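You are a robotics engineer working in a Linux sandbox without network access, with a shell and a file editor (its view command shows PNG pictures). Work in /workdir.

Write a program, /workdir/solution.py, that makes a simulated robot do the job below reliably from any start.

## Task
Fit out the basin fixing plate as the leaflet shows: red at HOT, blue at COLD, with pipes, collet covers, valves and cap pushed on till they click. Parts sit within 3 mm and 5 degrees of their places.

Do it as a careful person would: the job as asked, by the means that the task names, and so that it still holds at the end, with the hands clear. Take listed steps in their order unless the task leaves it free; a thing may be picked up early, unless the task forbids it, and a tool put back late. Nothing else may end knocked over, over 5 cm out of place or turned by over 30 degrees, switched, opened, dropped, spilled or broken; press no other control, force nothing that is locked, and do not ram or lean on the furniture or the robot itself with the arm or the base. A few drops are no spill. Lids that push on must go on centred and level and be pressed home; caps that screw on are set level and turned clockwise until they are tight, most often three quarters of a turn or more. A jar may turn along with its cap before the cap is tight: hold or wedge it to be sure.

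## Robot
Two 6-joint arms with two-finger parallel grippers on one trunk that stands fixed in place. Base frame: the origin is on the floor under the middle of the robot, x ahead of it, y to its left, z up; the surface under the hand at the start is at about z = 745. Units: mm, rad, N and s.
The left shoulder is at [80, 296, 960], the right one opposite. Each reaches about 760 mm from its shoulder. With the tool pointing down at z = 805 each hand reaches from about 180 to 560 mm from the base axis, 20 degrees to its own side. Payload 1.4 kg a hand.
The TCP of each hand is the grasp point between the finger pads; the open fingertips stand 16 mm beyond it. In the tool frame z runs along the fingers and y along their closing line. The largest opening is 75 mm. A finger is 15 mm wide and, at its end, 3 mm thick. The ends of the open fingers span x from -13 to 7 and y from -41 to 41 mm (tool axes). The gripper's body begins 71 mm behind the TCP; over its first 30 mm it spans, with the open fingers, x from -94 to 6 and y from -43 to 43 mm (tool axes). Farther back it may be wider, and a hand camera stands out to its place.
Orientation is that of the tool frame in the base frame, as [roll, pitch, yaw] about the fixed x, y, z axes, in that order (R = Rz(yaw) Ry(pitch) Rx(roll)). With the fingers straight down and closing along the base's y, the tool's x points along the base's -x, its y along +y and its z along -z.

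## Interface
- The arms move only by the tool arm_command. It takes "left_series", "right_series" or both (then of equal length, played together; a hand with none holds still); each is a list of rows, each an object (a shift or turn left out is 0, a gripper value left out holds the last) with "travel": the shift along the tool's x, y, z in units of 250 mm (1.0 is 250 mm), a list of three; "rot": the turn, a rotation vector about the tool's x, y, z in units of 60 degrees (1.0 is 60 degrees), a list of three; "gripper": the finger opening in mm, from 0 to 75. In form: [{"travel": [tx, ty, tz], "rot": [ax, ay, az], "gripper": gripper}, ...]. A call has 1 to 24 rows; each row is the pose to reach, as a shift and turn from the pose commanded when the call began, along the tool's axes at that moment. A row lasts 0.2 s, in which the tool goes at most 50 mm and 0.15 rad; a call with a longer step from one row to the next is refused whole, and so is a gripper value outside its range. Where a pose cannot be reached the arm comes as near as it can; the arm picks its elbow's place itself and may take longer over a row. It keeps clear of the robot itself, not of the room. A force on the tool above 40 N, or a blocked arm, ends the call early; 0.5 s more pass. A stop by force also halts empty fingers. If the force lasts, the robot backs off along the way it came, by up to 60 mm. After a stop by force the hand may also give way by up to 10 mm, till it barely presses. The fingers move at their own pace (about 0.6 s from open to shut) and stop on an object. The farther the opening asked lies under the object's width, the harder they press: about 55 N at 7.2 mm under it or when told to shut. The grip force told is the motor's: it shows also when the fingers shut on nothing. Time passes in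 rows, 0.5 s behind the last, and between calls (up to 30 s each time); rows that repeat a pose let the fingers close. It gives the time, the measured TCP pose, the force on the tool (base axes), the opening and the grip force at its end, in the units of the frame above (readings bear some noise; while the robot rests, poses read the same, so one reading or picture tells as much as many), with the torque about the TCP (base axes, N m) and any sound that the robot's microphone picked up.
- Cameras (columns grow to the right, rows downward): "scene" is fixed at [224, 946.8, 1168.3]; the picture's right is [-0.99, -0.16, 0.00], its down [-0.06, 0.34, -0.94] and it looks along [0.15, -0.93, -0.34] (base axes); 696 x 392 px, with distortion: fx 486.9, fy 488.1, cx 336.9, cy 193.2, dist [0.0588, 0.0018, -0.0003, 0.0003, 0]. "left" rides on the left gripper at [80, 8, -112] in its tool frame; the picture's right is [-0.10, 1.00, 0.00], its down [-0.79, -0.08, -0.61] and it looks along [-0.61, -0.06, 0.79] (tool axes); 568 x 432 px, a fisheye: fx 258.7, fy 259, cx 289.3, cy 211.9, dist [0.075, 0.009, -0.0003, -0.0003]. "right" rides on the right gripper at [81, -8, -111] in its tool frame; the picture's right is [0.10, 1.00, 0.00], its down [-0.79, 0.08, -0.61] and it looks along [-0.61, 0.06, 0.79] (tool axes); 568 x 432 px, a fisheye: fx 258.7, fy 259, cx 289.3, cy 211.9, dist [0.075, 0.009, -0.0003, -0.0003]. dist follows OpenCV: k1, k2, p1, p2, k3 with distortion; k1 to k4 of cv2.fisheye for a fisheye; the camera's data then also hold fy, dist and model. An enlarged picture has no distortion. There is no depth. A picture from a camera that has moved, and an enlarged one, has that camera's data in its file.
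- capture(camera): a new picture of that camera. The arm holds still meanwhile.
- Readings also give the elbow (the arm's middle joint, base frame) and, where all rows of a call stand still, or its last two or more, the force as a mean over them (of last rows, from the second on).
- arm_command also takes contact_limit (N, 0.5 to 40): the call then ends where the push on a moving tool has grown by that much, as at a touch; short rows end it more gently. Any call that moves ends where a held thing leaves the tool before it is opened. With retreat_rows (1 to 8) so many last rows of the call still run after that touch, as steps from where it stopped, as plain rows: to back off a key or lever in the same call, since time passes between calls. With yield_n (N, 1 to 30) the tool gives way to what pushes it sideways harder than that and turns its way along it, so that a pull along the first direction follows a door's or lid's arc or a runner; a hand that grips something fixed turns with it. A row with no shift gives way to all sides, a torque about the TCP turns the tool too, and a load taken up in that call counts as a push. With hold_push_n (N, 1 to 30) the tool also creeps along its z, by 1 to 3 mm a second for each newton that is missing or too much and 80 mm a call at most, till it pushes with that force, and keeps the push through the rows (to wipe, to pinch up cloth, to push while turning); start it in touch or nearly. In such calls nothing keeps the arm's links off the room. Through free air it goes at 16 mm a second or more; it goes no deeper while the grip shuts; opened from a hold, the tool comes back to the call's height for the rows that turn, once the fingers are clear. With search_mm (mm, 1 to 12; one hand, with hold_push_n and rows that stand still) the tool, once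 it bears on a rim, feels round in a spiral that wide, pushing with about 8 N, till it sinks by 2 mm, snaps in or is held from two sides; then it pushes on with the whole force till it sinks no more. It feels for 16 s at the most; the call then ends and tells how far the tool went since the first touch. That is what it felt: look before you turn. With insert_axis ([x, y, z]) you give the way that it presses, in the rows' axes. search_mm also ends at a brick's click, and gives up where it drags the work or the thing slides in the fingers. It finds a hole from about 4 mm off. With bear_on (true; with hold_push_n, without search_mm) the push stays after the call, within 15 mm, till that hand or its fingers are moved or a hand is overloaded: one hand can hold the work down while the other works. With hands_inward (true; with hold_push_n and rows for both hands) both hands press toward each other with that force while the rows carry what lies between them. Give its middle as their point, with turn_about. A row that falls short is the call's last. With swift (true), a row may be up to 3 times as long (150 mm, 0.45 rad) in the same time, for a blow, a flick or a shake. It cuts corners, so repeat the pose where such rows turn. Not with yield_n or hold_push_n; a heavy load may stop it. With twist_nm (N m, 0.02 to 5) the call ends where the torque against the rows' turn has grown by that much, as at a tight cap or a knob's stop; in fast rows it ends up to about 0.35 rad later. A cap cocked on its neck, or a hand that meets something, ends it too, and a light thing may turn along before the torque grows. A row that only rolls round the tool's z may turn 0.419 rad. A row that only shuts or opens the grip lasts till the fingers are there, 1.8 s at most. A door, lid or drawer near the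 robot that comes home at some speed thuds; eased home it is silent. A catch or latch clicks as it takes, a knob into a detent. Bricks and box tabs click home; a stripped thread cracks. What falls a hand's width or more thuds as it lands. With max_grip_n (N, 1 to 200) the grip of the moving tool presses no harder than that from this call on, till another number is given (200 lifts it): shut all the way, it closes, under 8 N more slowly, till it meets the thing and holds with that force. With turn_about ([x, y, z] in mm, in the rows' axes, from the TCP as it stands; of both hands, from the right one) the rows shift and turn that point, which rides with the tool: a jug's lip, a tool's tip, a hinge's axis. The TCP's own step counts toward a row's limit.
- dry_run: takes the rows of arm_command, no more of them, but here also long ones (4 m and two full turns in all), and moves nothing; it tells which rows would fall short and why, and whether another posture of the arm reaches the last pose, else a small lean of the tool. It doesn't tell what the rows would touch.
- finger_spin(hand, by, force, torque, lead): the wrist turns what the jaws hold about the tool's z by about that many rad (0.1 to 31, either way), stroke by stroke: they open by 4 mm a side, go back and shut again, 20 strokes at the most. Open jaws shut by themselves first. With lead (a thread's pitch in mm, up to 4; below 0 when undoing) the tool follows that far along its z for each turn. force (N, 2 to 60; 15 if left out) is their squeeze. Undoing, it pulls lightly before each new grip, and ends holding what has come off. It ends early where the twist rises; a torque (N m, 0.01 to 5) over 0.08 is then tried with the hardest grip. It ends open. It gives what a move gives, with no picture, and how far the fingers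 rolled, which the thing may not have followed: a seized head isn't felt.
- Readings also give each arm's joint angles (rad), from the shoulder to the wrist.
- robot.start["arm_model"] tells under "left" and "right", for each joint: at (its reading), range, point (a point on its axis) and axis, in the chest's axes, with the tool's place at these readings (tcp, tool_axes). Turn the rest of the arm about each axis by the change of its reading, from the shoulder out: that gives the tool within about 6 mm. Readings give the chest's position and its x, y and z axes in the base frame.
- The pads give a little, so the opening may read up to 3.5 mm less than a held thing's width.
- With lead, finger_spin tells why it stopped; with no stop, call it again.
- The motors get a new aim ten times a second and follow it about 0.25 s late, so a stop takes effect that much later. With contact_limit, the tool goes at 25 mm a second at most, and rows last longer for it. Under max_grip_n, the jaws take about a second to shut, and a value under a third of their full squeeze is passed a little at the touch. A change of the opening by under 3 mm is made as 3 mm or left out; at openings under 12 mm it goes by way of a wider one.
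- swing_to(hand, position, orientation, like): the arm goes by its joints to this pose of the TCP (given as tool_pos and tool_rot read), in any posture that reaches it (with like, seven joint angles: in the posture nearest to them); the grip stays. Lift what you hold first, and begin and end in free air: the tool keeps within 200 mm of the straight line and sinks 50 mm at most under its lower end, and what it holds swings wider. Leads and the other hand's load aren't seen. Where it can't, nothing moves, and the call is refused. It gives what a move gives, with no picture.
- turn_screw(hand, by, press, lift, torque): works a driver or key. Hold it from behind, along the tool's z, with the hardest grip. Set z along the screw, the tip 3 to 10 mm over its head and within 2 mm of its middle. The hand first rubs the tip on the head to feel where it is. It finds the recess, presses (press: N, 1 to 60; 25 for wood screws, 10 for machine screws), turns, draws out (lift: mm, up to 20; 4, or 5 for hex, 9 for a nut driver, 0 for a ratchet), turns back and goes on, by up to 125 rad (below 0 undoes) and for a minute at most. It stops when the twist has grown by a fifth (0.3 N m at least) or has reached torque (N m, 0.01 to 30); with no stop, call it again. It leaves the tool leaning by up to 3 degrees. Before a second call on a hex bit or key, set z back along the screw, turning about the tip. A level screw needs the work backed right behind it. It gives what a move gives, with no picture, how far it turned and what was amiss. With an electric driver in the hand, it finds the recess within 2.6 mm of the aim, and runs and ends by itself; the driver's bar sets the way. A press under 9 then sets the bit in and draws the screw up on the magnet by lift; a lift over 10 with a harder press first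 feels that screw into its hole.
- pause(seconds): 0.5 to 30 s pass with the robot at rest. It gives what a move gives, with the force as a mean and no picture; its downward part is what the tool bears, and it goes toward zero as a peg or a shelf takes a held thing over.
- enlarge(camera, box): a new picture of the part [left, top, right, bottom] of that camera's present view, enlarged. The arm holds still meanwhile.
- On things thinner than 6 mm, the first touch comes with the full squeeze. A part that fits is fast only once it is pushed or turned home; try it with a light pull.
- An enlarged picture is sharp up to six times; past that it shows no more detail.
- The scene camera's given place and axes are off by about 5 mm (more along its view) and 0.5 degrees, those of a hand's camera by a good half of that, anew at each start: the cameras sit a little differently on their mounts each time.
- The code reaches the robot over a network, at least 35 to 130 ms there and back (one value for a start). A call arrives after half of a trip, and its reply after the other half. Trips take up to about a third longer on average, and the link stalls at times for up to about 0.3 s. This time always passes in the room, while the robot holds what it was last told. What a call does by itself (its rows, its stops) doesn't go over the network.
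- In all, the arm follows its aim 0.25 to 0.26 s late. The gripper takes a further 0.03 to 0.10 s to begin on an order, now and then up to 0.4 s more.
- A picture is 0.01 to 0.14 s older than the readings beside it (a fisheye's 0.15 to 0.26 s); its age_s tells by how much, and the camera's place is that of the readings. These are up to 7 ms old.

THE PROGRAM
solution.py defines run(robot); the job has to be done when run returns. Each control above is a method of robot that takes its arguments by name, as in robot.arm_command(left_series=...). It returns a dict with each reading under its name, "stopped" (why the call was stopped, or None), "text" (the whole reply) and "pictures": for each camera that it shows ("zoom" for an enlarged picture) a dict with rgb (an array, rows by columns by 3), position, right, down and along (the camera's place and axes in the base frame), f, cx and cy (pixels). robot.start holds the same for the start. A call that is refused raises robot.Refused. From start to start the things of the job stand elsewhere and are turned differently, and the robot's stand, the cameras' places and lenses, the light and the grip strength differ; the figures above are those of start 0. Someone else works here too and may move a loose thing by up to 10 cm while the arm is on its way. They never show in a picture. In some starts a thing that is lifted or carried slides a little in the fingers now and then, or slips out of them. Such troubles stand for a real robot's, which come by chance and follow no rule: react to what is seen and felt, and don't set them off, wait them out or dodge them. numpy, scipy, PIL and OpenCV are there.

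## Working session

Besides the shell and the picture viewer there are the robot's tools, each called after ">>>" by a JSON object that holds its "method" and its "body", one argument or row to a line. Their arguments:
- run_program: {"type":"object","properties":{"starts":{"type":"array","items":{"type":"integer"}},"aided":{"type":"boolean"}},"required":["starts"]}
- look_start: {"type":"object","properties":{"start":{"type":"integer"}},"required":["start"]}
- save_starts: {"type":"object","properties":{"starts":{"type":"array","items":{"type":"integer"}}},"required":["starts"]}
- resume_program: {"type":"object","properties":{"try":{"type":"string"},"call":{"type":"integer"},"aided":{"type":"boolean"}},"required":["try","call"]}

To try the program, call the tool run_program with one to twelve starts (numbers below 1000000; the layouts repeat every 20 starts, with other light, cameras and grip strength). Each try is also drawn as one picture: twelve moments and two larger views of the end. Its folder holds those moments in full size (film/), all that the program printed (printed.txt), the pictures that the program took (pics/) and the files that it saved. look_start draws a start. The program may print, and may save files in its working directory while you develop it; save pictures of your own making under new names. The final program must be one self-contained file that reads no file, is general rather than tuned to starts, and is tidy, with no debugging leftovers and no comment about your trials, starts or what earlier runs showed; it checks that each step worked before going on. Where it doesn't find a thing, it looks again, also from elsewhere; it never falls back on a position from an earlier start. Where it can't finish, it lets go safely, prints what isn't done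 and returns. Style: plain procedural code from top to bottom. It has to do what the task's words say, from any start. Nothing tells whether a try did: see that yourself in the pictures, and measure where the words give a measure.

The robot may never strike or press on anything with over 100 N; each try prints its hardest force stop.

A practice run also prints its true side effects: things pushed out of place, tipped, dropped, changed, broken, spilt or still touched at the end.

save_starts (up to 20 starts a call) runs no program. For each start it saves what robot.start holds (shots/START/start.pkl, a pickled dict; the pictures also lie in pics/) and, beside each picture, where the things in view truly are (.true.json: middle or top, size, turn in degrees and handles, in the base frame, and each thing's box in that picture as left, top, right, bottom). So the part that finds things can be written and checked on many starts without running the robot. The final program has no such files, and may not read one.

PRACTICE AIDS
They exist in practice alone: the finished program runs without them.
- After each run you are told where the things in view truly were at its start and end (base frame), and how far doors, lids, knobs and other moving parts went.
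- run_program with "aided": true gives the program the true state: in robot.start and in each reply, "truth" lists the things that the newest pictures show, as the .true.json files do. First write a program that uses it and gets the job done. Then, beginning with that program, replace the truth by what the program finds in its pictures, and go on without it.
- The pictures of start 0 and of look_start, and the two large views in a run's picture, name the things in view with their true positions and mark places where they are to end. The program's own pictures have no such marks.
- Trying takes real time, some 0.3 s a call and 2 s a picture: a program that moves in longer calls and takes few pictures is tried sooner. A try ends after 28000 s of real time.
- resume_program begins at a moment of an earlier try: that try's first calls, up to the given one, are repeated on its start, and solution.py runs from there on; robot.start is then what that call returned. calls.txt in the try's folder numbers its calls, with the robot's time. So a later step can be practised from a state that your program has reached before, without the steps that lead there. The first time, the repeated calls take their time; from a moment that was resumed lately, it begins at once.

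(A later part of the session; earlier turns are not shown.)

```bash
cd /workdir && python3 dev/sm.py 026 | cut -c1-900
```

```text
-- 75 repi@49: l23t!h | blpi@83: r23t!h | recoco@109: r38t!h | blcoco@140: l8> r23t!h | wapi@191: r30t!h | pa@219: Htth | horo@281: l30th | coro@307: r-22th | co@337: r30th | reva@367: l68> l30t!h | blva@419: r30t!h | ca@446: r30t!h <476 All parts are fitted.> | end 476
-- 76 repi@49: l15t!h | blpi@81: r38t!h | recoco@111: l23S l15t!h | blcoco@167: l23t!h | wapi@202: r98> r45t!h | pa@248: Htth | horo@303: l15th | coro@344: l30th | co@364: r45th | reva@449:SS l-60> l-60> l23t!h | blva@498: r68> l30t!h | ca@554: r45t!h <590 All parts are fitted.> | end 590
-- 78 repi@49: l15t!h | blpi@78: r38t!h | recoco@106: l15t!h | blcoco@147: l23t!h | wapi@177: r112>S r105> r45t!h | pa@234: Htth | horo@311: l15th | coro@336: l30th | co@361: l30th | reva@388: l-45> l23t!h | blva@430: r38t!h | ca@464: r45t!h <504 All parts are fitted.> | end 504
-- 79 repi@49: l30t!h | blpi@85: r45t!h | recoco@113: l30t!h | blcoco@149: l38t!h | wapi@188: r-38> l30t!h | pa@239: Htth | horo@301: l30th | coro@323: l38<333 the fingers missed the cold rose.>S l38th | co@366: l38th | reva@394: l60> l30t!h | blva@475:S r68> l45t!h | ca@522: r30> l30t!h <576 All parts are fitted.> | end 576
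-- 80 repi@49: l23t!h | blpi@86: r30t!h | recoco@116: l45t!h | blcoco@146: r30t!h | wapi@180: r120> r45 r45t!h | pa@238: Htth | horo@310: l23th | coro@337: l38th | co@367: r45th | reva@399: l-90> l-90> l-38> l-38> l23t!h | blva@465: r-38> r38t!h | ca@515: r45t!h <545 All parts are fitted.> | end 545
-- 81 repi@50: l23t!h | blpi@76: r30ttt!h | recoco@135: l23t!h | blcoco@164: r30t!h | wapi@196: r38t!h | pa@230: Htth | horo@289: l23th | coro@327: l38th | co@351: r45th | reva@375: l68> l23t!h | blva@433: r-38t!h | ca@467: r45t!h <504 All parts are fitted.> | end 504
-- 85 repi@49: l30t!h | blpi@77: r38t!h | recoco@108: r45t!h | blcoco@142: r30 r30t!h | wapi@173: r38t!h | pa@202: l90tth | horo@252: l38th | coro@283: r38th | co@314: r45th | reva@343: r-38> l38t!h | blva@390: r-30> r38t!h | ca@443: r38t!h <480 All parts are fitted.> | end 480
-- 90 repi@50: l23t!h | blpi@86: r23t!h | recoco@124: r30t!h | blcoco@162: r15t!h | wapi@205: r98> r45t!h | pa@247: l90tth | horo@292: l30th | coro@320: r23th | co@356: r30th | reva@395:<386 no grip was found for the red valve.>S l-97> l-38> l30t!h | blva@466: r-38{475 stopped in row 12 (right hand): the he}<475 the blue valve slipped out of the fingers.>S r-30t!h | ca@516: r30t!h <560 All parts are fitted.> | end 560
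-- 94 repi@50: l23t!h | blpi@81: r30t!h | recoco@117: l23t!h | blcoco@150: r30S r30S l-22t!h | wapi@217: r-38> l23t!h | pa@272: Htth | horo@331: l23th | coro@362: l30th | co@422:S l23th | reva@452: l52> l23t!h | blva@507: r-38t!h | ca@539: r45t!h <571 All parts are fitted.> | end 571
-- 97 repi@49: l30t!h | blpi@80: r38t!h | recoco@113: r45t!h | blcoco@143: r30t!h | wapi@177: r38t!h | pa@210: Htth | horo@284: l38th | coro@310: l8> r38th | co@360: r45th | reva@387: l38t!h | blva@424: r38t!h | ca@450: r45t!h <478 All parts are fitted.> | end 478
-- 106 repi@49: l30t!h | blpi@79: r38t!h | recoco@114: l45t!h | blcoco@150: r38t!h | wapi@222:S l68> l38t!h | pa@263: l90tt{299 left OOR: row 1 (row 1: the arm can't }h | horo@303: l38th | coro@334: l45th | co@363: r45th | reva@399: l68> l38t!h | blva@445: r-45> r38t!h | ca@505: r45t!h <543 All parts are fitted.> | end 543
-- 108 repi@49: l15tt!h | blpi@95: r38t!h | recoco@133: l30t!h | blcoco@167: l23t!h | wapi@201: r68> l23t!h | pa@251: Htth | horo@315: l15th | coro@344: l23th | co@373: r45th | reva@406: l68>{415 stopped in row 6 (left hand): the held}<415 the red valve slipped out of the fingers.>S l68> l23t!h | blva@470: r38t!h | ca@508: r45t!h <547 All parts are fitted.> | end 547
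```

```bash
cd /workdir && sed -n 1,520p solution.py
```

```text
"""Fit out the basin fixing plate as the leaflet shows."""
import cv2
import numpy as np
from scipy.linalg import block_diag
from scipy.optimize import least_squares
from scipy.sparse import coo_matrix
from scipy.sparse.csgraph import connected_components
from scipy.spatial import ConvexHull
from scipy.spatial.transform import Rotation

X, Y, Z = np.eye(3)


# ---------------------------------------------------------------- poses (4 x 4 matrices, mm)

def unit(v):
    return v / np.maximum(np.linalg.norm(v, axis=-1, keepdims=True), 1e-12)


def spin(vector):
    """Rotation matrix of a rotation vector."""
    return cv2.Rodrigues(np.asarray(vector, float))[0]


def spin_of(matrix):
    return Rotation.from_matrix(matrix).as_rotvec()


def pose(at=(0, 0, 0), axes=np.eye(3)):
    T = np.eye(4)
    T[:3, :3], T[:3, 3] = axes, at
    return T


def turn(axis, degrees):
    return pose(axes=spin(np.radians(degrees) * np.asarray(axis, float)))


def inverse(T):
    return pose(-T[:3, :3].T @ T[:3, 3], T[:3, :3].T)


def apply(T, points):
    return np.asarray(points, float) @ T[:3, :3].T + T[:3, 3]


def shifted(T, shift):
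    return pose(shift) @ T


def nudged(T, step, about):
    """T turned by step[:3] about a point and shifted by step[3:], in the base frame."""
    return pose(about + step[3:], spin(step[:3])) @ pose(-about) @ T


def between(A, B, share):
    return pose(A[:3, 3] + share * (B[:3, 3] - A[:3, 3]),
                A[:3, :3] @ spin(share * spin_of(A[:3, :3].T @ B[:3, :3])))


def angle(a, b):
    """Angle between two directions, in degrees."""
    return np.degrees(np.arccos(np.clip(unit(a) @ unit(b), -1, 1)))


def apart(A, B):
    """Distance (mm) and turn (degrees) between two poses."""
    return (np.linalg.norm(A[:3, 3] - B[:3, 3]),
            np.degrees(np.linalg.norm(spin_of(A[:3, :3].T @ B[:3, :3]))))


def heading(v):
    return np.degrees(np.arctan2(v[1], v[0]))


def aligned(a, b):
    """The least rotation that takes direction a to direction b."""
    axis = np.cross(a, b)
    if np.linalg.norm(axis) < 1e-9:
        axis = np.cross(a, X if abs(unit(a)[0]) < 0.9 else Y)
    return spin(unit(axis) * np.radians(angle(a, b)))


def cross_matrix(v):
    o = np.zeros(len(v))
    return np.stack([o, -v[:, 2], v[:, 1], v[:, 2], o, -v[:, 0], -v[:, 1], v[:, 0], o], 1).reshape(-1, 3, 3)


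# ---------------------------------------------------------------- shapes made of convex pieces

def mesh(grid, colour, lines=False):
    """A piece from rings of corners (ring, side, xyz), listed from the bottom up and anticlockwise.

    It keeps its edges, each with the normals of its two faces, and its convex hull.
    The first and the last ring only close the outline. With lines, every ring is a drawn line.
    Without a colour it is edges alone.
    """
    after = np.roll(grid, -1, 1)
    normal = unit(np.cross(after[1:] - grid[:-1], grid[1:] - after[:-1]))
    rings = [grid[1:-1], after[1:-1], normal[:-1], normal[1:]]
    ribs = [grid[:-1], grid[1:], np.roll(normal, 1, 1), normal]
    start, end, left, right = (np.concatenate([a.reshape(-1, 3), b.reshape(-1, 3)]) for a, b in zip(rings, ribs))
    sharp = (left * right).sum(1) < 0.92
    sharp[:rings[0].size // 3] |= lines
    keep = sharp | ((left * right).sum(1) < 0.99999) & (not lines)
    piece = dict(start=start[keep], end=end[keep], left=left[keep], right=right[keep], sharp=sharp[keep], hull=None)
    if colour:
        stride = 3 if grid.shape[1] == 48 else 1
        corners = grid[:, ::stride].reshape(-1, 3)
        hull = ConvexHull(corners)
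        planes = hull.equations[np.unique(hull.equations.round(3) + 0.0, axis=0, return_index=True)[1]]
        corners = corners[hull.vertices]
        middle = (corners.min(0) + corners.max(0)) / 2
        piece["hull"] = dict(planes=planes, corners=corners, middle=middle, colour=colour,
                             radius=np.linalg.norm(corners - middle, axis=1).max())
    return piece


def lathe(profile, colour, place=np.eye(4), sides=48, **kind):
    """A turned piece; the profile lists (radius, height) from the bottom's inside round to the top's."""
    r, z = np.array(profile, float).T[:, :, None]
    a = np.arange(sides) * 2 * np.pi / sides
    return mesh(apply(place, np.stack([r * np.cos(a), r * np.sin(a), z + 0 * a], 2)), colour, **kind)


def rod(radius, low, high, colour, place=np.eye(4), sides=48):
    return lathe([(0, low), (radius, low), (radius, high), (0, high)], colour, place, sides)


def tube(bore, radius, low, high, colour, place=np.eye(4), foot=0.0, shoulder=0.0):
    """A tube with a chamfer of the given size at its foot and at its shoulder."""
    lower = [(radius - foot, low), (radius, low + foot)] if foot else [(radius, low)]
    upper = [(radius, high - shoulder), (radius - shoulder, high)] if shoulder else [(radius, high)]
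    return lathe([(bore, low + 1), (bore, low)] + lower + upper + [(bore, high), (bore, high - 1)], colour, place)


def band(radius, heights, place=np.eye(4)):
    """Lines drawn round a cylinder."""
    return lathe([(radius, z) for z in [heights[0] - 1, *heights, heights[-1] + 1]], None, place, lines=True)


def hole(radius, low, high, place):
    return lathe([(radius + 1, high), (radius, high), (radius, low), (radius + 1, low)], None, place)


def slabs(levels, colour):
    """A piece with rectangular sections (z, x from, x to, y from, y to), listed from the bottom up."""
    rings = np.array([[(x0, y0, z), (x1, y0, z), (x1, y1, z), (x0, y1, z)] for z, x0, x1, y0, y1 in levels], float)
    ends = rings[[0, -1]].mean(1, keepdims=True).repeat(4, 1)
    return mesh(np.concatenate([ends[:1], rings, ends[1:]]), colour)


def box(xs, ys, zs, colour):
    return slabs([(z, *sorted(xs), *sorted(ys)) for z in zs], colour)


def solid(hulls):
    corners = np.concatenate([hull["corners"] for hull in hulls])
    middle = (corners.min(0) + corners.max(0)) / 2
    return dict(hulls=hulls, middles=np.array([hull["middle"] for hull in hulls]), radii=np.array([hull["radius"] for hull in hulls]),
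                corners=corners, middle=middle, radius=np.linalg.norm(corners - middle, axis=1).max())


def shape(pieces, spacing=1.5):
    """Joins pieces and spreads sample points along their edges."""
    start, end, left, right, sharp = (np.concatenate([p[key] for p in pieces])
                                      for key in ("start", "end", "left", "right", "sharp"))
    length = np.linalg.norm(end - start, axis=1)
    count = np.ceil(length / np.maximum(spacing, length / 60) - 1e-6).astype(int)
    edge = np.repeat(np.arange(len(count)), count)
    share = (np.arange(len(edge)) - (np.cumsum(count) - count)[edge] + 0.5) / count[edge]
    return dict(solid([p["hull"] for p in pieces if p["hull"]]), points=start[edge] + share[:, None] * (end - start)[edge],
                along=unit(end - start)[edge], left=left[edge], right=right[edge], sharp=sharp[edge])


def hidden(points, eye, things):
    """Which points a thing (shape, pose) hides from the eye."""
    result = np.zeros(len(points), bool)
    if not len(points):
        return result
    middle = points.mean(0)
    spread, line = np.linalg.norm(points - middle, axis=1).max(), eye - middle
    for body, T in things:
        offset = apply(T, body["middles"]) - middle
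        share = np.clip(offset @ line / (line @ line), 0, 1)
        for k in np.flatnonzero(((offset - share[:, None] * line) ** 2).sum(1) < (body["radii"] + spread) ** 2):
            planes = body["hulls"][k]["planes"]
            normals = T[:3, :3] @ planes[:, :3].T
            meet = ((T[:3, 3] - points) @ normals - planes[:, 3] - 0.15) / (rate := (eye - points) @ normals + 1e-9)
            result |= np.where(rate < 0, meet, 0).max(1).clip(0) < np.where(rate > 0, meet, 1).min(1).clip(None, 1)
    return result


def clearance(points, things, enough=30.0):
    """For each point, about how far it is from the nearest thing (negative inside one)."""
    result = np.full(len(points), float(enough))
    low, high = points.min(0) - enough, points.max(0) + enough
    for body, T in things:
        middles = apply(T, body["middles"])
        for k in np.flatnonzero(((middles - middles.clip(low, high)) ** 2).sum(1) < body["radii"] ** 2):
            near = np.flatnonzero(((points - middles[k]) ** 2).sum(1) < (body["radii"][k] + enough) ** 2)
            if len(near):
                planes = body["hulls"][k]["planes"]
                gap = ((points[near] - T[:3, 3]) @ (T[:3, :3] @ planes[:, :3].T) + planes[:, 3]).max(1)
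                result[near] = np.minimum(result[near], gap)
    return result


# ---------------------------------------------------------------- the kit and the hand
# The work frame has its origin on the board's top under the middle of the plate,
# x away from the labels, y toward HOT and z up. A part's z is its axis, from its foot.

BENCH = -12.0
CUP_FLOOR = 2.5
RAIL_TOP = 16.0
PITCH = 70.0
FLOOR = 28.0
BRASS_TOP = 50.0
WASTE_TOP = 56.0
BLOCK_TOP = 64.0
PIN_TOP = 83.0
PATCH_TOP = BLOCK_TOP + 12
PIPE_TOP = FLOOR + 95
WASTE_PIPE_TOP = FLOOR + 85


def plate_shape():
    pieces = [box((-70, 70), (-130, 130), (0, 12), "wood"), box((-40, 45), (-102.5, 102.5), (12, 14), "grey"),
              tube(17.8, 21, 14, WASTE_TOP, "grey"), band(21, [27.5]),
              rod(15, 18, 70, "grey", pose((0, 0, 30)) @ turn(Y, 90))]
    for side, colour in ((1, "red"), (-1, "blue")):
        socket = pose((0, side * PITCH, 0))
        inlet = socket @ pose((0, 0, 24)) @ turn(Y, 90)
        pieces += [box((-47.8, 47.8), (side * 106.3, side * 129.7), (12, BLOCK_TOP), "wood"),
                   tube(0.5, 3.5, BLOCK_TOP, PIN_TOP, "grey", pose((0, side * 118, 0)), shoulder=2.3),
                   tube(9.4, 14, 14, BRASS_TOP, "brass", socket), band(14, [27.5], socket),
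                   rod(10, 12, 36, "brass", inlet), rod(7.5, 36, 70, colour, inlet),
                   box((-65, -47), (side * 48, side * 92), (11, 12.1), colour)]
    return shape(pieces)


def board_shape():
    pieces = [box((-160, 120), (-440, 440), (BENCH, 0), "wood"), tube(16.8, 22, 0, 15.5, "wood", pose((50, -265, 0)))]
    pieces += [tube(8.5, 13.3, 0, 22, "wood", pose((x, y, 0))) for x, y in ((-50, 190), (65, -190))]
    pieces += [tube(0.5, 6.8, 0, 15.5, "wood", pose((x, y, 0)), shoulder=1.5) for x, y in ((-115, 270), (-40, -335))]
    pieces += [box((25, 95), (y - 6, y + 6), (0, RAIL_TOP), "wood") for y in (210, 370)]
    for sx in (1, -1):
        for sy in (1, -1):
            pieces += [box((sx * 71, sx * 79.5), (sy * 107, sy * 131), (0, 9), "wood"),
                       box((sx * 46, sx * 79.5), (sy * 131, sy * 139.5), (0, 9), "wood")]
    return shape(pieces)


def valve_shape(colour):
    outlet = pose((0, 0, 29.5)) @ turn(Y, -90)
    return shape([tube(8, 13, 0, 42, "chrome", shoulder=3), band(13, [20.3]), rod(4, 42, 47, "chrome"),
                  lathe([(0, 47), (15.5, 47), (16.7, 48.2), (16.7, 60), (13.7, 63), (0, 63)], colour),
                  rod(6.5, 11, 29, "chrome", outlet), rod(8.5, 20, 25.3, "chrome", outlet)])


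def patch_shape():
    holes = [hole(r, 0, 12, pose((0, y, 0))) for r, y in ((18.5, 0), (10, PITCH), (10, -PITCH), (4.3, 118), (4.3, -118))]
    return shape([box((-45, 45), (-130, 130), (0, 12), "green")] + holes)


def part_shape(kind, colour):
    if kind == "valve":
        return valve_shape(colour)
    if kind == "patch":
        return patch_shape()
    return shape({"pipe": [tube(5.4, 7.5, 0, 95, colour, foot=0.9, shoulder=0.9), band(7.5, [22, 24.5])],
                  "waste": [tube(13.6, 16, 0, 85, colour, foot=0.9, shoulder=0.9), band(16, [28, 30.6])],
                  "cover": [tube(8.2, 15, 0, 10, colour, shoulder=1.5)],
                  "rose": [tube(8.5, 25, 0, 12, colour, shoulder=3.5)],
                  "collar": [tube(16.8, 28, 0, 11, colour, shoulder=2.5)],
                  "cap": [lathe([(16.5, 1), (16.5, 0), (20.5, 0), (20.5, 18.2), (19, 20), (0, 20)], colour)]}[kind])


FINGER_SECTIONS = [(-71, -94, 7, 0, 22.5), (-58, -94, 7, 0, 22.5), (-50, -68, 7, 0, 22.5), (-35, -47, 7, 0, 17),
                   (-10, -28, 7, 0, 6.8), (10, -12, 7, 0, 3.8), (16, -7, 5.5, 0, 2.8)]


def finger_shape(side):
    """A finger in the tool's axes, with its gripping face at y = 0."""
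    levels = [(z, x0, x1, *sorted((side * y0, side * y1))) for z, x0, x1, y0, y1 in FINGER_SECTIONS]
    return shape([slabs(levels[a:b], "black") for a, b in ((0, 3), (2, 4), (3, 5), (4, 7))])


def palm_shape(side):
    """The gripper's body, wrist and camera in the tool's axes."""
    wrist = pose((-44, 0, 0))
    return shape([box((-84, 7.5), (-43, 43), (-91, -70), "black"), rod(30, -200, -91, "black", wrist, 12),
                  box((-88, -60), (-16, 16), (-115, -91), "black"), box((-125, -60), (-32, 32), (-200, -125), "black"),
                  box((-20, 75), (side * 8 - 8, side * 8 + 8), (-134, -116), "black"),
                  rod(17, -30, 2, "black", pose((80, side * 8, -112)) @ turn(Y, -37.6), 8)])


def thinned(points, spacing):
    return points[np.unique((points / spacing).round(), axis=0, return_index=True)[1]]


def skin(body, spacing):
    """Points spread over the faces of a shape's hulls, and more closely along its edges."""
    points = []
    for hull in body["hulls"]:
        for a, b, c in hull["corners"][ConvexHull(hull["corners"]).simplices]:
            n = int(max(np.linalg.norm(b - a), np.linalg.norm(c - a), np.linalg.norm(c - b)) / spacing * 2) + 1
            u, v = np.triu_indices(n + 1)
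            points.append(a + np.outer(u / n, b - a) + np.outer(1 - v / n, c - a))
    edges = thinned(np.vstack([body["corners"], body["points"][body["sharp"]]]), 0.6 * spacing)
    return np.unique(np.vstack([edges, thinned(np.vstack([edges] + points), spacing)]), axis=0)


PLATE = plate_shape()
BOARD = board_shape()
BENCH_TOP = shape([box((-600, 600), (-900, 900), (BENCH - 60, BENCH), "wood")])
GROUND = [(solid(BOARD["hulls"][:1]), np.eye(4)), (BENCH_TOP, np.eye(4))]
PLINTH = shape([box((-200, 168), (-500, 500), (700, 895), "black")])
FINGERS = {side: finger_shape(side) for side in (1, -1)}
LINKS = [shape([rod(radius, -30, length + 30, "black", sides=8)]) for radius, length in ((48, 264), (42, 252), (35, 74))]
SIDE = {"left": 1, "right": -1}
OTHER = {"left": "right", "right": "left"}
PALM = {hand: palm_shape(side) for hand, side in SIDE.items()}

# In the leaflet's order: name, kind, colour, place across the plate, height of the part's foot when it is home,
# and the height at which the foot meets what it goes into or over.
KIT = [("red pipe", "pipe", "red", PITCH, FLOOR, BRASS_TOP),
       ("blue pipe", "pipe", "blue", -PITCH, FLOOR, BRASS_TOP),
       ("red collet cover", "cover", "red", PITCH, BRASS_TOP, PIPE_TOP),
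       ("blue collet cover", "cover", "blue", -PITCH, BRASS_TOP, PIPE_TOP),
       ("waste pipe", "waste", "grey", 0, FLOOR, WASTE_TOP),
       ("patch", "patch", "green", 0, BLOCK_TOP, PIPE_TOP),
       ("hot rose", "rose", "chrome", PITCH, PATCH_TOP, PIPE_TOP),
       ("cold rose", "rose", "chrome", -PITCH, PATCH_TOP, PIPE_TOP),
       ("collar", "collar", "white", 0, PATCH_TOP, WASTE_PIPE_TOP),
       ("red valve", "valve", "red", PITCH, PIPE_TOP - 20, PIPE_TOP),
       ("blue valve", "valve", "blue", -PITCH, PIPE_TOP - 20, PIPE_TOP),
       ("cap", "cap", "orange", 0, WASTE_PIPE_TOP - 16, WASTE_PIPE_TOP)]
RINGS = ("cover", "rose", "collar", "cap")
CLICKING = ("pipe", "cover", "waste", "valve", "cap")
CLICKS = ("snap", "click")
# The patch is brittle and is held with no more than this force (N).
PATCH_SQUEEZE = 22
# Across the grip (mm), the heights of grips above the foot (mm) and the weight (N).
WIDTH = dict(pipe=15, cover=30, waste=32, patch=12, rose=50, collar=56, valve=33.4, cap=41)
GRIP_HEIGHTS = dict(pipe=(66, 50, 25), cover=(0,), waste=(70, 52, 34, 16), rose=(0,), collar=(0,), valve=(54,), cap=(11,))
WEIGHT = dict(pipe=0.1, cover=0.05, waste=0.2, patch=2.0, rose=0.2, collar=0.15, valve=1.0, cap=0.1)


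def list_parts():
    for name, kind, colour, across, home, entry in KIT:
        body = part_shape(kind, colour)
        PART[name] = dict(name=name, kind=kind, body=body, skin=skin(body, 4), seat=pose((0, across, home)), entry=entry,
                          pose=None, last=None, missed=[], mishaps=[], margin_cut=0, clicked=False, broken=False, fitted=False)


def seat_of(part):
    return WORLD["plate"] @ part["seat"]


def on_its_axis(part, T):
    """Whether a part at T is in or over what it is to go in or over."""
    local = inverse(seat_of(part)) @ T
    return np.hypot(*local[:2, 3]) < 8 and local[2, 2] > 0.97 and -6 < local[2, 3] < part["entry"] - part["seat"][2, 3] - 1


def lose_sight_of(part):
    """Forgets a part's pose, but for where to look for it first."""
    if part["pose"] is not None:
        part.update(last=part["pose"], pose=None)


def furniture():
    return [(PLATE, WORLD["plate"]), (BOARD, np.eye(4)), (BENCH_TOP, np.eye(4)), (PLINTH, WORLD["base"]), *WORLD["leaflet"]]


def things(*without):
    """The furniture and all parts whose place is known, but for the given ones."""
    return furniture() + [(part["body"], part["pose"]) for part in PART.values()
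                          if part["pose"] is not None and not any(part is other for other in without)]


# ---------------------------------------------------------------- fitting shapes to pictures

def lens_of(picture):
    return dict(focal=np.array([picture["f"], picture.get("fy", picture["f"])]),
                centre=np.array([picture["cx"], picture["cy"]]), size=np.array(picture["rgb"].shape[1::-1]),
                fisheye=np.array(picture["dist"][:4]) if picture.get("model") == "fisheye" else None)


def make_view(picture, T):
    """A picture with its lens and the camera's pose (columns: right, down, along)."""
    lab = cv2.cvtColor(picture["rgb"].astype(np.float32) / 255, cv2.COLOR_RGB2Lab)
    gain = 50 / max(np.median(lab[..., 0]), 20) * np.float32([1, 1.5, 1.5])
    return dict(lens_of(picture), T=T, rgb=picture["rgb"], lab=cv2.GaussianBlur(lab * gain, (0, 0), 0.8))


def camera_pose(picture):
    axes = np.stack([picture["right"], picture["down"], picture["along"]], 1)
    return pose(picture["position"], Rotation.from_matrix(axes).as_matrix())


def project(view, points):
    local = apply(inverse(view["T"]), np.atleast_2d(points))
    if view["fisheye"] is None:
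        return view["centre"] + view["focal"] * local[:, :2] / np.maximum(local[:, 2:], 1.0)
    theta = np.arctan2(np.linalg.norm(local[:, :2], axis=1), local[:, 2])
    bent = theta * np.polyval([*view["fisheye"][::-1], 1], theta ** 2)
    return view["centre"] + view["focal"] * unit(local[:, :2]) * bent[:, None]


def sight(view, pixels):
    """Directions of pixels in the camera's own axes."""
    flat = (np.atleast_2d(pixels) - view["centre"]) / view["focal"]
    if view["fisheye"] is None:
        return unit(np.c_[flat, np.ones(len(flat))])
    theta = bent = np.linalg.norm(flat, axis=1)
    for _ in range(10):
        theta = bent / np.polyval([*view["fisheye"][::-1], 1], theta ** 2)
    return np.c_[unit(flat) * np.sin(theta)[:, None], np.cos(theta)]


def in_picture(view, pixels, border=3):
    return (pixels > border).all(1) & (pixels < view["size"] - 1 - border).all(1)


def sample(image, pixels):
    flat = pixels.reshape(len(pixels), -1, 2).astype(np.float32)
    values = cv2.remap(image, flat, None, cv2.INTER_LINEAR, borderMode=cv2.BORDER_REPLICATE)
    return values.reshape(pixels.shape[:-1] + image.shape[2:])


def visible_edges(view, body, T, others=(), most=600):
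    """Indices of the shape's edge samples that the view shows."""
    ray = apply(inverse(T), view["T"][:3, 3]) - body["points"]
    left, right = (body["left"] * ray).sum(1) > 0, (body["right"] * ray).sum(1) > 0
    index = np.flatnonzero((left != right) | body["sharp"] & left)
    index = index[in_picture(view, project(view, apply(T, body["points"][index])))] if len(index) else index
    index = index[::1 + len(index) // (2 * most)]
    return index[~hidden(apply(T, body["points"][index]), view["T"][:3, 3], [(body, T), *others, *view.get("hand", ())])]


def edge_lines(view, points, along):
    """Pixels of edge samples, the edges' normals there and how far (px a mm) a shift moves them across."""
    pixels = project(view, points)
    slope = np.stack([project(view, points + 0.1 * axis) - pixels for axis in (X, Y, Z)], 2) / 0.1
    normal = unit(np.einsum("nij,nj->ni", slope, along))[:, ::-1] * (1, -1)
    return pixels, normal, np.einsum("ni,nij->nj", normal, slope)


def edge_profiles(view, pixels, normal, reach):
    """Offsets (px) across each edge, and how much like that edge the picture is there (0 to 1)."""
    offsets = np.arange(-reach - 1, reach + 2)
    line = pixels[:, None] + offsets[:, None] * normal[:, None]
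    side = 1.5 * normal[:, None, ::-1] * (1, -1)
    before, middle, after = (sample(view["lab"], line + k * side) for k in (-1, 0, 1))
    mean = (before + middle + after) / 3
    across = np.linalg.norm(mean[:, 2:] - mean[:, :-2], axis=2) / 2
    lengthwise = np.linalg.norm(after - before, axis=2)[:, 1:-1] / 3
    return offsets[1:-1], np.maximum(across - 0.7 * lengthwise, 0)


def edge_offsets(view, pixels, normal, blur):
    """For each sample the offset (px) to the picture's edges within about blur px, and its weight."""
    offsets, strength = edge_profiles(view, pixels, normal, int(2.5 * blur.max()) + 2)
    before, here, after = strength[:, :-2], strength[:, 1:-1], strength[:, 2:]
    peak = (here > before) & (here >= after)
    place = offsets[1:-1] + peak * 0.5 * (before - after) / np.minimum(before - 2 * here + after, -1e-6)
    vote = peak * here ** 2 / (here ** 2 + 4) * np.sqrt(here.clip(0, 9)) * np.exp(-0.5 * (place / blur[:, None]) ** 2)
    total = vote.sum(1) + 1e-9
    return (vote * place).sum(1) / total, total / (total + 0.5)


def fit_pose(body, T, views, others=(), blurs=(2, 1.4, 1, 0.7, 0.5, 0.35, 0.3), hold=None, most=600):
    """Moves a shape till its edges lie on the pictures' edges, seeking within each blur (mm) in turn.

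    hold(T) gives further equations (rows, wanted values) for the step. Returns the pose and the share of edges found.
    """
    found = 0.0
    for blur in blurs:
        middle = apply(T, body["middle"])
        rows, wanted = [np.diag([body["radius"]] * 3 + [1] * 3) * 0.3 / blur], [np.zeros(6)]
        weights = [np.zeros(most // 15 + 25)]
        for view in views:
            index = visible_edges(view, body, T, others, most)
            if len(index) < 8:
                continue
            points = apply(T, body["points"][index])
            pixels, normal, slope = edge_lines(view, points, body["along"][index] @ T[:3, :3].T)
            scale = np.linalg.norm(slope, axis=1)
            offset, weight = edge_offsets(view, pixels, normal, np.maximum(blur * scale, 0.8))
            trust = np.sqrt(weight / (1 + (0.4 * scale) ** 2))
            rows.append(trust[:, None] * np.c_[np.cross(points - middle, slope), slope])
            wanted.append(trust * offset)
            weights.append(weight)
        if hold:
            more = hold(T)
            rows, wanted = rows + [more[0]], wanted + [more[1]]
        step = np.linalg.lstsq(np.concatenate(rows), np.concatenate(wanted), rcond=None)[0]
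        T, found = nudged(T, step, middle), np.concatenate(weights).mean()
    return T, found


def edge_evidence(views, body, T, others, blur=0.5):
    """How many edge samples a view bears out, beyond those that chance would."""
    total = 0.0
    for view in views:
        index = visible_edges(view, body, T, others, 3000)
        if len(index):
            pixels, normal, slope = edge_lines(view, apply(T, body["points"][index]), body["along"][index] @ T[:3, :3].T)
            total += (edge_offsets(view, pixels, normal, np.maximum(blur * np.linalg.norm(slope, axis=1), 0.8))[1] - 0.25).sum()
    return total / max(len(views), 1)


def near_pose(body, aim, turns, shifts, axes=np.eye(3)):
    """Equations that keep a fit near a pose: within turns (degrees) about and shifts (mm) along the given axes."""
    rows = block_diag(axes.T, axes.T) * 3 / np.r_[np.radians(turns), shifts][:, None]
    return lambda T: (rows, rows @ np.r_[spin_of(aim[:3, :3] @ T[:3, :3].T), apply(aim - T, body["middle"])])
```

```bash
cd /workdir && sed -n 520,965p solution.py
```

```text
# ---------------------------------------------------------------- the arms

JOINT_LOW = np.array([-2.583, -1.536, 0.035, -1.536, 0.035, -2.059])
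JOINT_HIGH = np.array([3.019, 2.059, 3.054, 1.536, 3.107, 2.059])
UPPER_ARM, FOREARM, WRIST = 264.0, np.array([245.0, 0, 60]), 74.0
TOOL_OFFSET = np.array([44.0, 0, 166.3])
TOOL_AXES = np.array([[0, 0, 1.0], [0, 1, 0], [-1, 0, 0]])
STIFFNESS = np.array([80, 80, 80, 10, 10, 10.0])
TRAIL = np.array([[-4, -26, -12, -11, -10, -11], [4, 18, 9, 10, 10, 11]]) / 1000
LEAST_STEP = np.array([0.002, 0.003, 0.005, 0.003, 0.003, 0.003])
SAG = np.array([0.0009, 0.0013, 0.004])
PLAY = np.array([0.0028, 0.001, 0.0002, 0.0005, 0.002, 0.0007])
ERROR_SPREAD = np.r_[[0.04] * 6, [0.001] * 3, [0.0005] * 6, [0.004] * 3, [4.0] * 3, [0.005] * 3, [1.5] * 3]

WORLD = {}
ARM = {}
PART = {}


class Trouble(Exception):
    """A step did not work out."""


def tool_axes(azimuth, tilt):
    """The tool pointing down, leaned by tilt so that it points toward the azimuth, the camera behind it."""
    return (turn(Z, azimuth) @ turn(Y, 180 - tilt))[:3, :3]


def chain(hand, q):
    """Points of the shoulder, elbow, forearm's end and wrist, and the tool's pose, in the robot's frame."""
    side = SIDE[hand]
    R = spin(-side * q[0] * Z)
    shoulder = np.array([60, 300 * side, 960]) + 20 * R[:, 0]
    elbow = shoulder + R @ spin(q[1] * Y) @ (UPPER_ARM * Z)
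    R = R @ spin((q[1] + q[2] - np.pi / 2) * Y)
    end = elbow + R @ FOREARM
    R = R @ spin(q[3] * Y)
    wrist = end + WRIST * R[:, 0]
    R = R @ spin(side * (q[4] - np.pi / 2) * Z) @ TOOL_AXES @ spin(-side * q[5] * Z)
    return np.array([shoulder, elbow, end, wrist]), pose(wrist + R @ TOOL_OFFSET, R)


def joints_for(hand, T):
    """Joint angles for a tool pose in the robot's frame, or for many; NaN where the pose is too far."""
    side = SIDE[hand]
    x, y, z = np.moveaxis(T[..., :3, 3] - T[..., :3, :3] @ TOOL_OFFSET - (60, 300 * side, 960), -1, 0)
    swing = np.arctan2(y, x)
    cos, sin = np.cos(swing)[..., None], np.sin(swing)[..., None]
    ahead, across, above = cos * T[..., 0, :3] + sin * T[..., 1, :3], cos * T[..., 1, :3] - sin * T[..., 0, :3], T[..., 2, :3]
    pitch, yaw = np.arctan2(-above[..., 2], ahead[..., 2]), np.arcsin(across[..., 2].clip(-1, 1))
    below = -np.sin(pitch)[..., None] * ahead - np.cos(pitch)[..., None] * above
    out, up = np.hypot(x, y) - 20 - WRIST * np.cos(pitch), z + WRIST * np.sin(pitch)
    fore = np.linalg.norm(FOREARM)
    cosine = (out ** 2 + up ** 2 - UPPER_ARM ** 2 - fore ** 2) / (2 * UPPER_ARM * fore)
    bend = np.where(abs(cosine) <= 1, np.arccos(cosine.clip(-1, 1)), np.nan)
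    shoulder = np.arctan2(out, up) - np.arctan2(fore * np.sin(bend), UPPER_ARM + fore * np.cos(bend))
    elbow = bend + np.arctan2(FOREARM[2], FOREARM[0])
    return np.stack([-side * swing, shoulder, elbow, pitch - shoulder - elbow + np.pi / 2,
                     np.pi / 2 + side * yaw, side * np.arctan2(below[..., 1], below[..., 0])], -1)


def joint_error(hand, q, lean, error):
    """True minus read joint angles: offsets, sag under the arm's weight and play against the last move."""
    points, T = chain(hand, q)
    weights = np.vstack([(points[:-1] + points[1:]) / 2, apply(T, (-44, 0, -100))])
    outward = np.array([np.cos(q[0]), -SIDE[hand] * np.sin(q[0]), 0])
    load = [((weights[j:] - points[j]) @ outward) @ np.array([14, 10, 4.5, 10])[j:] / 1000 for j in range(3)]
    return error[:6] + np.r_[0, (SAG + error[6:9]) * load, 0, 0] - (PLAY + error[9:15]) * lean


def true_base(hand, error):
    return WORLD["base"] @ nudged(np.eye(4), error[21:27], np.array([60, 300 * SIDE[hand], 900]))


def true_tool(hand, q, lean, error):
    return true_base(hand, error) @ chain(hand, q + joint_error(hand, q, lean, error))[1]


def true_mount(hand, error):
    return pose(error[18:21]) @ ARM[hand]["mount"] @ pose(axes=spin(error[15:18]))


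def tool(hand):
    """Where the tool truly is, in the work frame."""
    arm = ARM[hand]
    return true_tool(hand, arm["q"], arm["lean"], arm["error"])


def motor_angles(hand, T):
    """The readings at which the tool is truly at T, with the joints in the middle of their play."""
    error = ARM[hand]["error"]
    q = joints_for(hand, inverse(true_base(hand, error)) @ T)
    return q if np.isnan(q).any() else q - joint_error(hand, q - error[:6], 0, error)


def posture(hand):
    """The present joint angles without their play."""
    return ARM[hand]["q"] - PLAY * ARM[hand]["lean"]


def motion_matrix(hand, q, point):
    """How each joint turns the tool (first three rows) and shifts a point of it (last three), in the work frame."""
    T = true_tool(hand, q, 0, ARM[hand]["error"])
    steps = [true_tool(hand, q + 1e-4 * joint, 0, ARM[hand]["error"]) @ inverse(T) for joint in np.eye(6)]
    return np.array([np.r_[spin_of(S[:3, :3]), apply(S, point) - point] for S in steps]).T / 1e-4


def ease(q):
    """How far (rad) joint angles stay from the joints' ends and from a stretched elbow."""
    return np.nan_to_num(np.minimum(np.minimum(q - JOINT_LOW, JOINT_HIGH - q).min(-1), (q[..., 2] - 0.45) / 2), nan=-1.0)


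def read_pose(reply, hand):
    return pose(reply[hand + "_tool_pos"], Rotation.from_euler("xyz", reply[hand + "_tool_rot"]).as_matrix())


def heard(*sounds):
    """How often such sounds have been heard so far."""
    return sum(any(sound in line for sound in sounds) for line in WORLD["heard"])


def take_readings(reply):
    WORLD["heard"] += [line for line in reply["text"].splitlines() if line.startswith("heard")]
    for hand, arm in ARM.items():
        q = joints_for(hand, read_pose(reply, hand))
        if np.isnan(q).any():
            q = np.delete(reply[hand + "_joint angles"], 2)
        arm["lean"] = np.clip(arm["lean"] + (q - arm["q"]) / np.maximum(PLAY, 0.001), -1, 1)
        arm.update(q=q, opening=reply[hand + "_gripper_width"], force=np.array(reply[hand + "_contact_force"]),
                   torque=np.array(reply[hand + "_ft_torque"]))
    return reply


def wake(robot):
    scene = robot.start["pictures"]["scene"]
    WORLD.update(base=np.eye(4), plate=np.eye(4), leaflet=[], scene=dict(lens_of(scene), T=camera_pose(scene)), heard=[])
    for hand in SIDE:
        T, picture = read_pose(robot.start, hand), robot.start["pictures"][hand]
        ARM[hand] = dict(q=joints_for(hand, T), lean=np.zeros(6), aim=T, trail=TRAIL.copy(),
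                         error=np.zeros(len(ERROR_SPREAD)), part=None, held=None, load=0.0, astray=False, cast=np.zeros(2),
                         mount=inverse(T) @ camera_pose(picture), lens=lens_of(picture))
    take_readings(robot.start)


def send(robot, hand, aims, grip=None, **options):
    """Plays commanded tool poses (robot's frame); tells whether they ran to their end."""
    arm = ARM[hand]
    steps = []
    for aim in aims:
        last = steps[-1] if steps else arm["aim"]
        distance, degrees = apart(last, aim)
        count = int(max(distance / 48, degrees / 8.3)) + 1
        steps += [between(last, aim, (k + 1) / count) for k in range(count)]
    for first in range(0, len(steps), 24):
        moves = [inverse(arm["aim"]) @ T for T in steps[first:first + 24]]
        rows = [{"travel": (T[:3, 3] / 250).tolist(), "rot": (spin_of(T[:3, :3]) * 3 / np.pi).tolist()} for T in moves]
        if grip is not None:
            rows[0]["gripper"] = float(grip)
        reply = take_readings(robot.arm_command(**{hand + "_series": rows}, **options))
        arm["aim"] = steps[first:first + 24][-1]
        if reply["stopped"] or "out of reach" in reply["text"]:
            arm.update(aim=chain(hand, arm["q"] + arm["trail"].mean(0))[1], astray=True)
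            return False
    return True


def regain_aim(robot, hand):
    """After a stop the commanded pose is known only roughly; in free air this sets it anew."""
    arm = ARM[hand]
    if not arm["astray"]:
        return
    try:
        take_readings(robot.swing_to(hand=hand, position=arm["aim"][:3, 3].tolist(), like=np.insert(arm["q"], 2, 0).tolist(),
                                     orientation=Rotation.from_matrix(arm["aim"][:3, :3]).as_euler("xyz").tolist()))
        arm["astray"] = False
    except robot.Refused:
        pass


def give(hand, q, force, point=np.zeros(3)):
    """How far the joints' aims have to lie beyond q for a point of the tool to push with a force (N, work frame)."""
    T = true_tool(hand, q, 0, ARM[hand]["error"])
    return motion_matrix(hand, q, apply(T, point))[3:].T @ force / 1000 / STIFFNESS


def check_grip(hand):
    arm = ARM[hand]
    part = arm["part"]
    if part and part["kind"] == "patch" and heard("crash") and not part["broken"]:
        part["broken"] = True
        raise Trouble("the patch broke")
    if part and arm["opening"] < WIDTH[part["kind"]] - 7:
        part["last"] = held_pose(hand)
        arm.update(part=None, held=None, load=0.0)
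        raise Trouble(f"the {part['name']} slipped out of the fingers")


def follow(robot, hand, path, rest=4, grip=None, free=True):
    """Takes the joints through a list of postures, aiming ahead of each joint by what its friction, play and load take.

    After a move through free air it notes how far each joint trailed in the direction in which it went.
    """
    arm = ARM[hand]
    start = last = posture(hand)
    centre = apply(arm["held"], arm["part"]["body"]["middle"]) if arm["part"] else np.zeros(3)
    sag = [give(hand, q, arm["load"] * Z, centre) if arm["load"] else 0 for q in [start, *path]]
    way, aims, middle = np.zeros(6), [], arm["trail"].mean(0)
    lag = np.nan_to_num(joints_for(hand, arm["aim"]) - arm["q"] - sag[0])
    still = arm["q"] + middle + 0.6 * (lag.clip(*arm["trail"]) - middle)
    for q, extra in zip(path, sag[1:]):
        moving = abs(q - last) > 0.0015
        way, last = np.where(moving, np.sign(q - last), way), np.where(moving, q, last)
        aims.append(chain(hand, np.where(way == 0, still, q + way * PLAY + np.where(way < 0, *arm["trail"])) + extra)[1])
    done = send(robot, hand, aims + aims[-1:] * rest, grip)
    if done:
        went = way * (posture(hand) - start) > 0.0015
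        arm["lean"] = np.where(went & (abs(path[-1] - start) > 0.02), way, arm["lean"])
        if free and rest:
            arm["astray"] = arm["astray"] or abs(path[-1] - posture(hand)).max() > 0.08
            miss = (path[-1] - posture(hand)).clip(-0.03, 0.03)
            arm["trail"] = arm["trail"] + np.array([way < 0, way > 0]) * np.where(went, 0.5 * miss, 0.6 * miss + way * LEAST_STEP / 2)
    check_grip(hand)
    return done


def glide(robot, hand, T, pace=8.0, **options):
    """Moves the tool on a straight line, by about pace mm a row."""
    start = tool(hand)
    distance, degrees = apart(start, T)
    count = int(max(distance, 4 * degrees) / pace) + 1
    path = [motor_angles(hand, between(start, T, (k + 1) / count)) for k in range(count)]
    if np.isnan(path).any():
        raise Trouble("a place is out of reach")
    return follow(robot, hand, path, **options)


def settle(robot, hand, T, point, within=0.5, height=1.0, degrees=1.0, tries=10):
    """Brings a point that the tool carries to where it is with the tool at T, moving as few joints as will do.

    Joints that stick or jump are used less from then on, and the limits widen from try to try.
    """
    weight, doubt = np.r_[[57.3 / degrees] * 3, 1 / within, 1 / within, 1 / height], LEAST_STEP / 2
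    for attempt in range(tries + 1):
        off = T @ inverse(tool(hand))
        miss = weight * np.r_[spin_of(off[:3, :3]), point - apply(inverse(off), point)]
        near = max(np.linalg.norm(miss[:3]), np.linalg.norm(miss[3:5]), abs(miss[5])) < 1 + attempt / 12
        if near or attempt == tries:
            return near
        motion = weight[:, None] * motion_matrix(hand, posture(hand), point)
        plans = []
        for chosen in np.array(np.meshgrid(*[(0, 1)] * 6)).reshape(6, -1).T[1:]:
            step = np.linalg.lstsq(motion * chosen, miss, rcond=None)[0] * chosen
            step = np.sign(step) * np.maximum(abs(step), LEAST_STEP)
            left = miss - motion @ step
            askew = max(np.linalg.norm(left[:3]) - 1, 0)
            plans.append((left @ left + 30 * askew ** 2 + ((motion * chosen * doubt) ** 2).sum(), step))
        step = min(plans, key=lambda plan: plan[0])[1]
        aim = posture(hand) + step
        follow(robot, hand, [aim], rest=4)
        doubt = np.where(step == 0, doubt, np.sqrt(0.7 * doubt ** 2 + 0.3 * (aim - posture(hand)) ** 2))


def joint_line(start, end, step=0.09):
    count = int(abs(end - start).max() / step) + 1
    shares = np.sin(np.linspace(0, np.pi / 2, int(count * 1.3) + 2)[1:]) ** 2
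    return [start + share * (end - start) for share in shares]


def snap(robot, camera, point=None, radius=None):
    """A picture of a camera; with a point, an enlarged one of the ball of that radius round it."""
    arm = ARM.get(camera)
    if point is None:
        picture = robot.capture(camera=camera)["pictures"][camera]
    else:
        lens = dict(arm["lens"], T=tool(camera) @ true_mount(camera, arm["error"])) if arm else WORLD["scene"]
        ball = project(lens, point + radius * unit(np.array(np.meshgrid(*[(-1.0, 0, 1)] * 3)).reshape(3, -1).T))
        size = lens["size"]
        low, high = np.clip(ball.min(0), 0, np.subtract(size, 40)), np.clip(ball.max(0), 40, size)
        picture = robot.enlarge(camera=camera, box=[int(v) for v in (*low, *high)])["pictures"]["zoom"]
    view = dict(make_view(picture, camera_pose(picture)), camera=camera)
    arms = [thing for hand in ARM if hand != camera for thing in arm_shapes(hand, ARM[hand]["q"])]
    if not arm:
        return dict(view, T=WORLD["scene"]["T"], hand=arms)
    q = joints_for(camera, view["T"] @ inverse(arm["mount"]))
    view = placed(dict(view, q=arm["q"] if np.isnan(q).any() else q, lean=arm["lean"], opening=arm["opening"]))
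    return dict(view, hand=view["hand"] + arms)


def placed(view):
    """Sets a view's true camera pose, and the hand that shows in it, from its readings."""
    hand = view["camera"]
    view["tool"] = true_tool(hand, view["q"], view["lean"], ARM[hand]["error"])
    view["T"] = view["tool"] @ true_mount(hand, ARM[hand]["error"])
    view["hand"] = fingers(view["tool"], view["opening"]) + [(solid(PALM[hand]["hulls"][:2]), view["tool"])]
    return view


def fingers(T, opening):
    return [(FINGERS[side], T @ pose((0, side * opening / 2, 0))) for side in (1, -1)]


def hand_shapes(hand, T, opening):
    return fingers(T, opening) + [(PALM[hand], T)]


def arm_shapes(hand, q):
    """The whole arm in a posture, roughly."""
    joints = apply(WORLD["base"], chain(hand, q)[0])
    links = [(link, pose(a, aligned(Z, b - a))) for link, a, b in zip(LINKS, joints, joints[1:])]
    return links + hand_shapes(hand, true_tool(hand, q, ARM[hand]["lean"], ARM[hand]["error"]), ARM[hand]["opening"])


def held_pose(hand):
    return tool(hand) @ ARM[hand]["held"]


def is_parked(hand):
    return abs(posture(hand) - ARM[hand]["parked"]).max() < 0.15


def in_the_way(hand):
    """All that a hand has to keep clear of, with the other arm and its load."""
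    other = ARM[OTHER[hand]]
    load = [(other["part"]["body"], held_pose(OTHER[hand]))] if other["part"] else []
    return things() + arm_shapes(OTHER[hand], other["q"]) + load


# ---------------------------------------------------------------- learning the arms' errors from pictures

def free_of_hand(view, margin=6):
    """A mask of the picture without the hand and whatever else of the robot is in front of the camera."""
    mask = np.full(view["rgb"].shape[:2], 255, np.uint8)
    for body, T in view["hand"]:
        for hull in body["hulls"]:
            corners = apply(T, hull["corners"])
            corners = corners[apply(inverse(view["T"]), corners)[:, 2] > 1]
            if len(corners):
                cv2.fillConvexPoly(mask, cv2.convexHull(project(view, corners).clip(-5000, 5000).astype(np.int32)), 0)
    mask[view["rgb"].max(2) < 6] = 0
    return cv2.erode(mask, np.ones((2 * margin + 1, 2 * margin + 1), np.uint8))


def features(view):
    grey = cv2.cvtColor(view["rgb"], cv2.COLOR_RGB2GRAY)
    mask = free_of_hand(view)
    grey = cv2.convertScaleAbs(grey, alpha=max(1.0, 200 / np.percentile(grey[mask > 0], 85)))
    spots, looks = cv2.SIFT_create(2500, contrastThreshold=0.012).detectAndCompute(grey, mask)
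    return sight(view, np.array([spot.pt for spot in spots]) - 0.25), np.sqrt(looks / looks.sum(1, keepdims=True))


def tracks(views):
    """Features seen in three views or more: for each sighting its view, its feature and its direction."""
    rays, looks = zip(*[features(view) for view in views])
    first = np.cumsum([0] + [len(r) for r in rays])
    links = []
    for i in range(len(views)):
        for j in range(i):
            likeness = looks[i] @ looks[j].T
            a, b = np.arange(len(likeness)), likeness.argmax(1)
            best = likeness[a, b]
            likeness[a, b] = 0
            a = a[1 - best < 0.6 * (1 - likeness.max(1))]
            a = a[(rays[i][a, 2] > 0.3) & (rays[j][b[a], 2] > 0.3)]
            if len(a) >= 20:
                A, B = rays[i][a], rays[j][b[a]]
                agree = cv2.findEssentialMat(A[:, :2] / A[:, 2:], B[:, :2] / B[:, 2:], np.eye(3), cv2.RANSAC, 0.999, 0.004)[1]
                if agree is not None and agree.sum() >= 15:
                    links.append(np.c_[first[i] + a, first[j] + b[a]][agree[:, 0] > 0])
    links = np.concatenate(links)
    feature = connected_components(coo_matrix((np.ones(len(links)), links.T), (first[-1], first[-1])), directed=False)[1]
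    seen_in = np.searchsorted(first, np.arange(first[-1]), "right") - 1
    count = np.bincount(feature)
    distinct = np.bincount(np.unique(np.c_[feature, seen_in], axis=0)[:, 0])
    keep = ((count >= 3) & (count == distinct))[feature]
    return seen_in[keep], np.unique(feature[keep], return_inverse=True)[1], np.concatenate(rays)[keep]


def summed(index, values):
    total = np.zeros((index.max() + 1,) + values.shape[1:])
    np.add.at(total, index, values)
    return total


def adjust_bundle(views):
    """Camera poses and feature points that agree best with the pictures, and how many features bear out each pose."""
    seen_in, feature, rays = tracks(views)
    axes, places = np.array([v["T"][:3, :3] for v in views]), np.array([v["T"][:3, 3] for v in views])
    aimed = np.einsum("nij,nj->ni", axes[seen_in], rays)
    across = np.eye(3) - aimed[:, :, None] * aimed[:, None]
    spread = summed(feature, across) + 1e-9 * np.eye(3)
    points = np.linalg.solve(spread, summed(feature, across @ places[seen_in, :, None]))[..., 0]
    miss = np.linalg.norm(unit(points[feature] - places[seen_in]) - aimed, axis=1)
    good = (np.linalg.eigvalsh(spread)[:, 0] > 0.02) & (np.bincount(feature, miss > 0.2) == 0)
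    keep = good[feature]
    seen_in, feature, rays, points = seen_in[keep], (np.cumsum(good) - 1)[feature[keep]], rays[keep], points[good]
    count, start = len(views), places
    for step in range(36):
        offset = points[feature] - places[seen_in]
        toward, aimed = unit(offset), np.einsum("nij,nj->ni", axes[seen_in], rays)
        miss = 260 * (toward - aimed)
        weight = (1 + (miss ** 2).sum(1) / max(0.4, 20 * 0.75 ** step) ** 2) ** (-1 if step < 15 else -2)
        by_point = 260 * (np.eye(3) - toward[:, :, None] * toward[:, None]) / np.linalg.norm(offset, axis=1)[:, None, None]
        slope = np.concatenate([260 * cross_matrix(aimed), -by_point, by_point, miss[:, :, None]], 2)
        normal = weight[:, None, None] * slope.transpose(0, 2, 1) @ slope
        cameras, spots = np.zeros((count, 10, 10)), summed(feature, normal)
        np.add.at(cameras, seen_in, normal)
        cameras[:, :6, :6] += np.diag([1, 1, 1, 0.01, 0.01, 0.01])
        cameras[:, 3:6, 9] += 0.01 * (places - start)
        link = np.zeros((count, 6, len(points), 3))
        link[seen_in, :, feature] = normal[:, :6, 6:9]
        give = np.linalg.inv(spots[:, 6:9, 6:9] + 1e-5 * np.eye(3))
        pull = np.einsum("capj,pjk->capk", link, give).reshape(6 * count, -1)
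        link = link.reshape(6 * count, -1)
        move = np.linalg.solve(block_diag(*cameras[:, :6, :6]) - pull @ link.T,
                               pull @ spots[:, 6:9, 9].ravel() - cameras[:, :6, 9].ravel())
        points = points - np.einsum("pjk,pk->pj", give, spots[:, 6:9, 9] + (move @ link).reshape(-1, 3))
        move = move.reshape(count, 6)
        axes, places = Rotation.from_rotvec(move[:, :3]).as_matrix() @ axes, places + move[:, 3:]
    return ([pose(at, R) for at, R in zip(places, axes)], points[np.bincount(feature, weight > 0.3) >= 3],
            np.bincount(seen_in, weight > 0.3, count))


def fit_arms(views, cameras, points, support):
    """Finds the arms' errors that explain the camera poses; returns the points in the same frame and the misfit (mm)."""
    middle, size = np.median(points, axis=0), len(ERROR_SPREAD)

    def carried(x, T):
        return nudged(pose(middle + (T[:3, 3] - middle) * (1 + x[6] / 100), T[:3, :3]), x[:6] * np.repeat([0.01, 1], 3), middle)

    def misfit(x):
        result = [x[7:]]
        for view, T, count in zip(views, cameras, support):
            hand = view["camera"]
            error = x[7:].reshape(2, size)[list(SIDE).index(hand)] * ERROR_SPREAD
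            gap = inverse(true_tool(hand, view["q"], view["lean"], error) @ true_mount(hand, error)) @ carried(x, T)
            result.append(np.r_[gap[:3, 3], 170 * spin_of(gap[:3, :3])] / 0.3 * count / (count + 15))
        return np.concatenate(result)

    fit = least_squares(misfit, np.zeros(7 + 2 * size), loss="soft_l1", f_scale=2.5, max_nfev=30, ftol=1e-4)
    for hand, error in zip(SIDE, fit.x[7:].reshape(2, size)):
        ARM[hand]["error"] = error * ERROR_SPREAD
    for view in views:
        placed(view)
    return np.array([carried(fit.x, pose(p))[:3, 3] for p in points]), 0.3 * np.sqrt(np.mean(fit.fun[2 * size:] ** 2))
```

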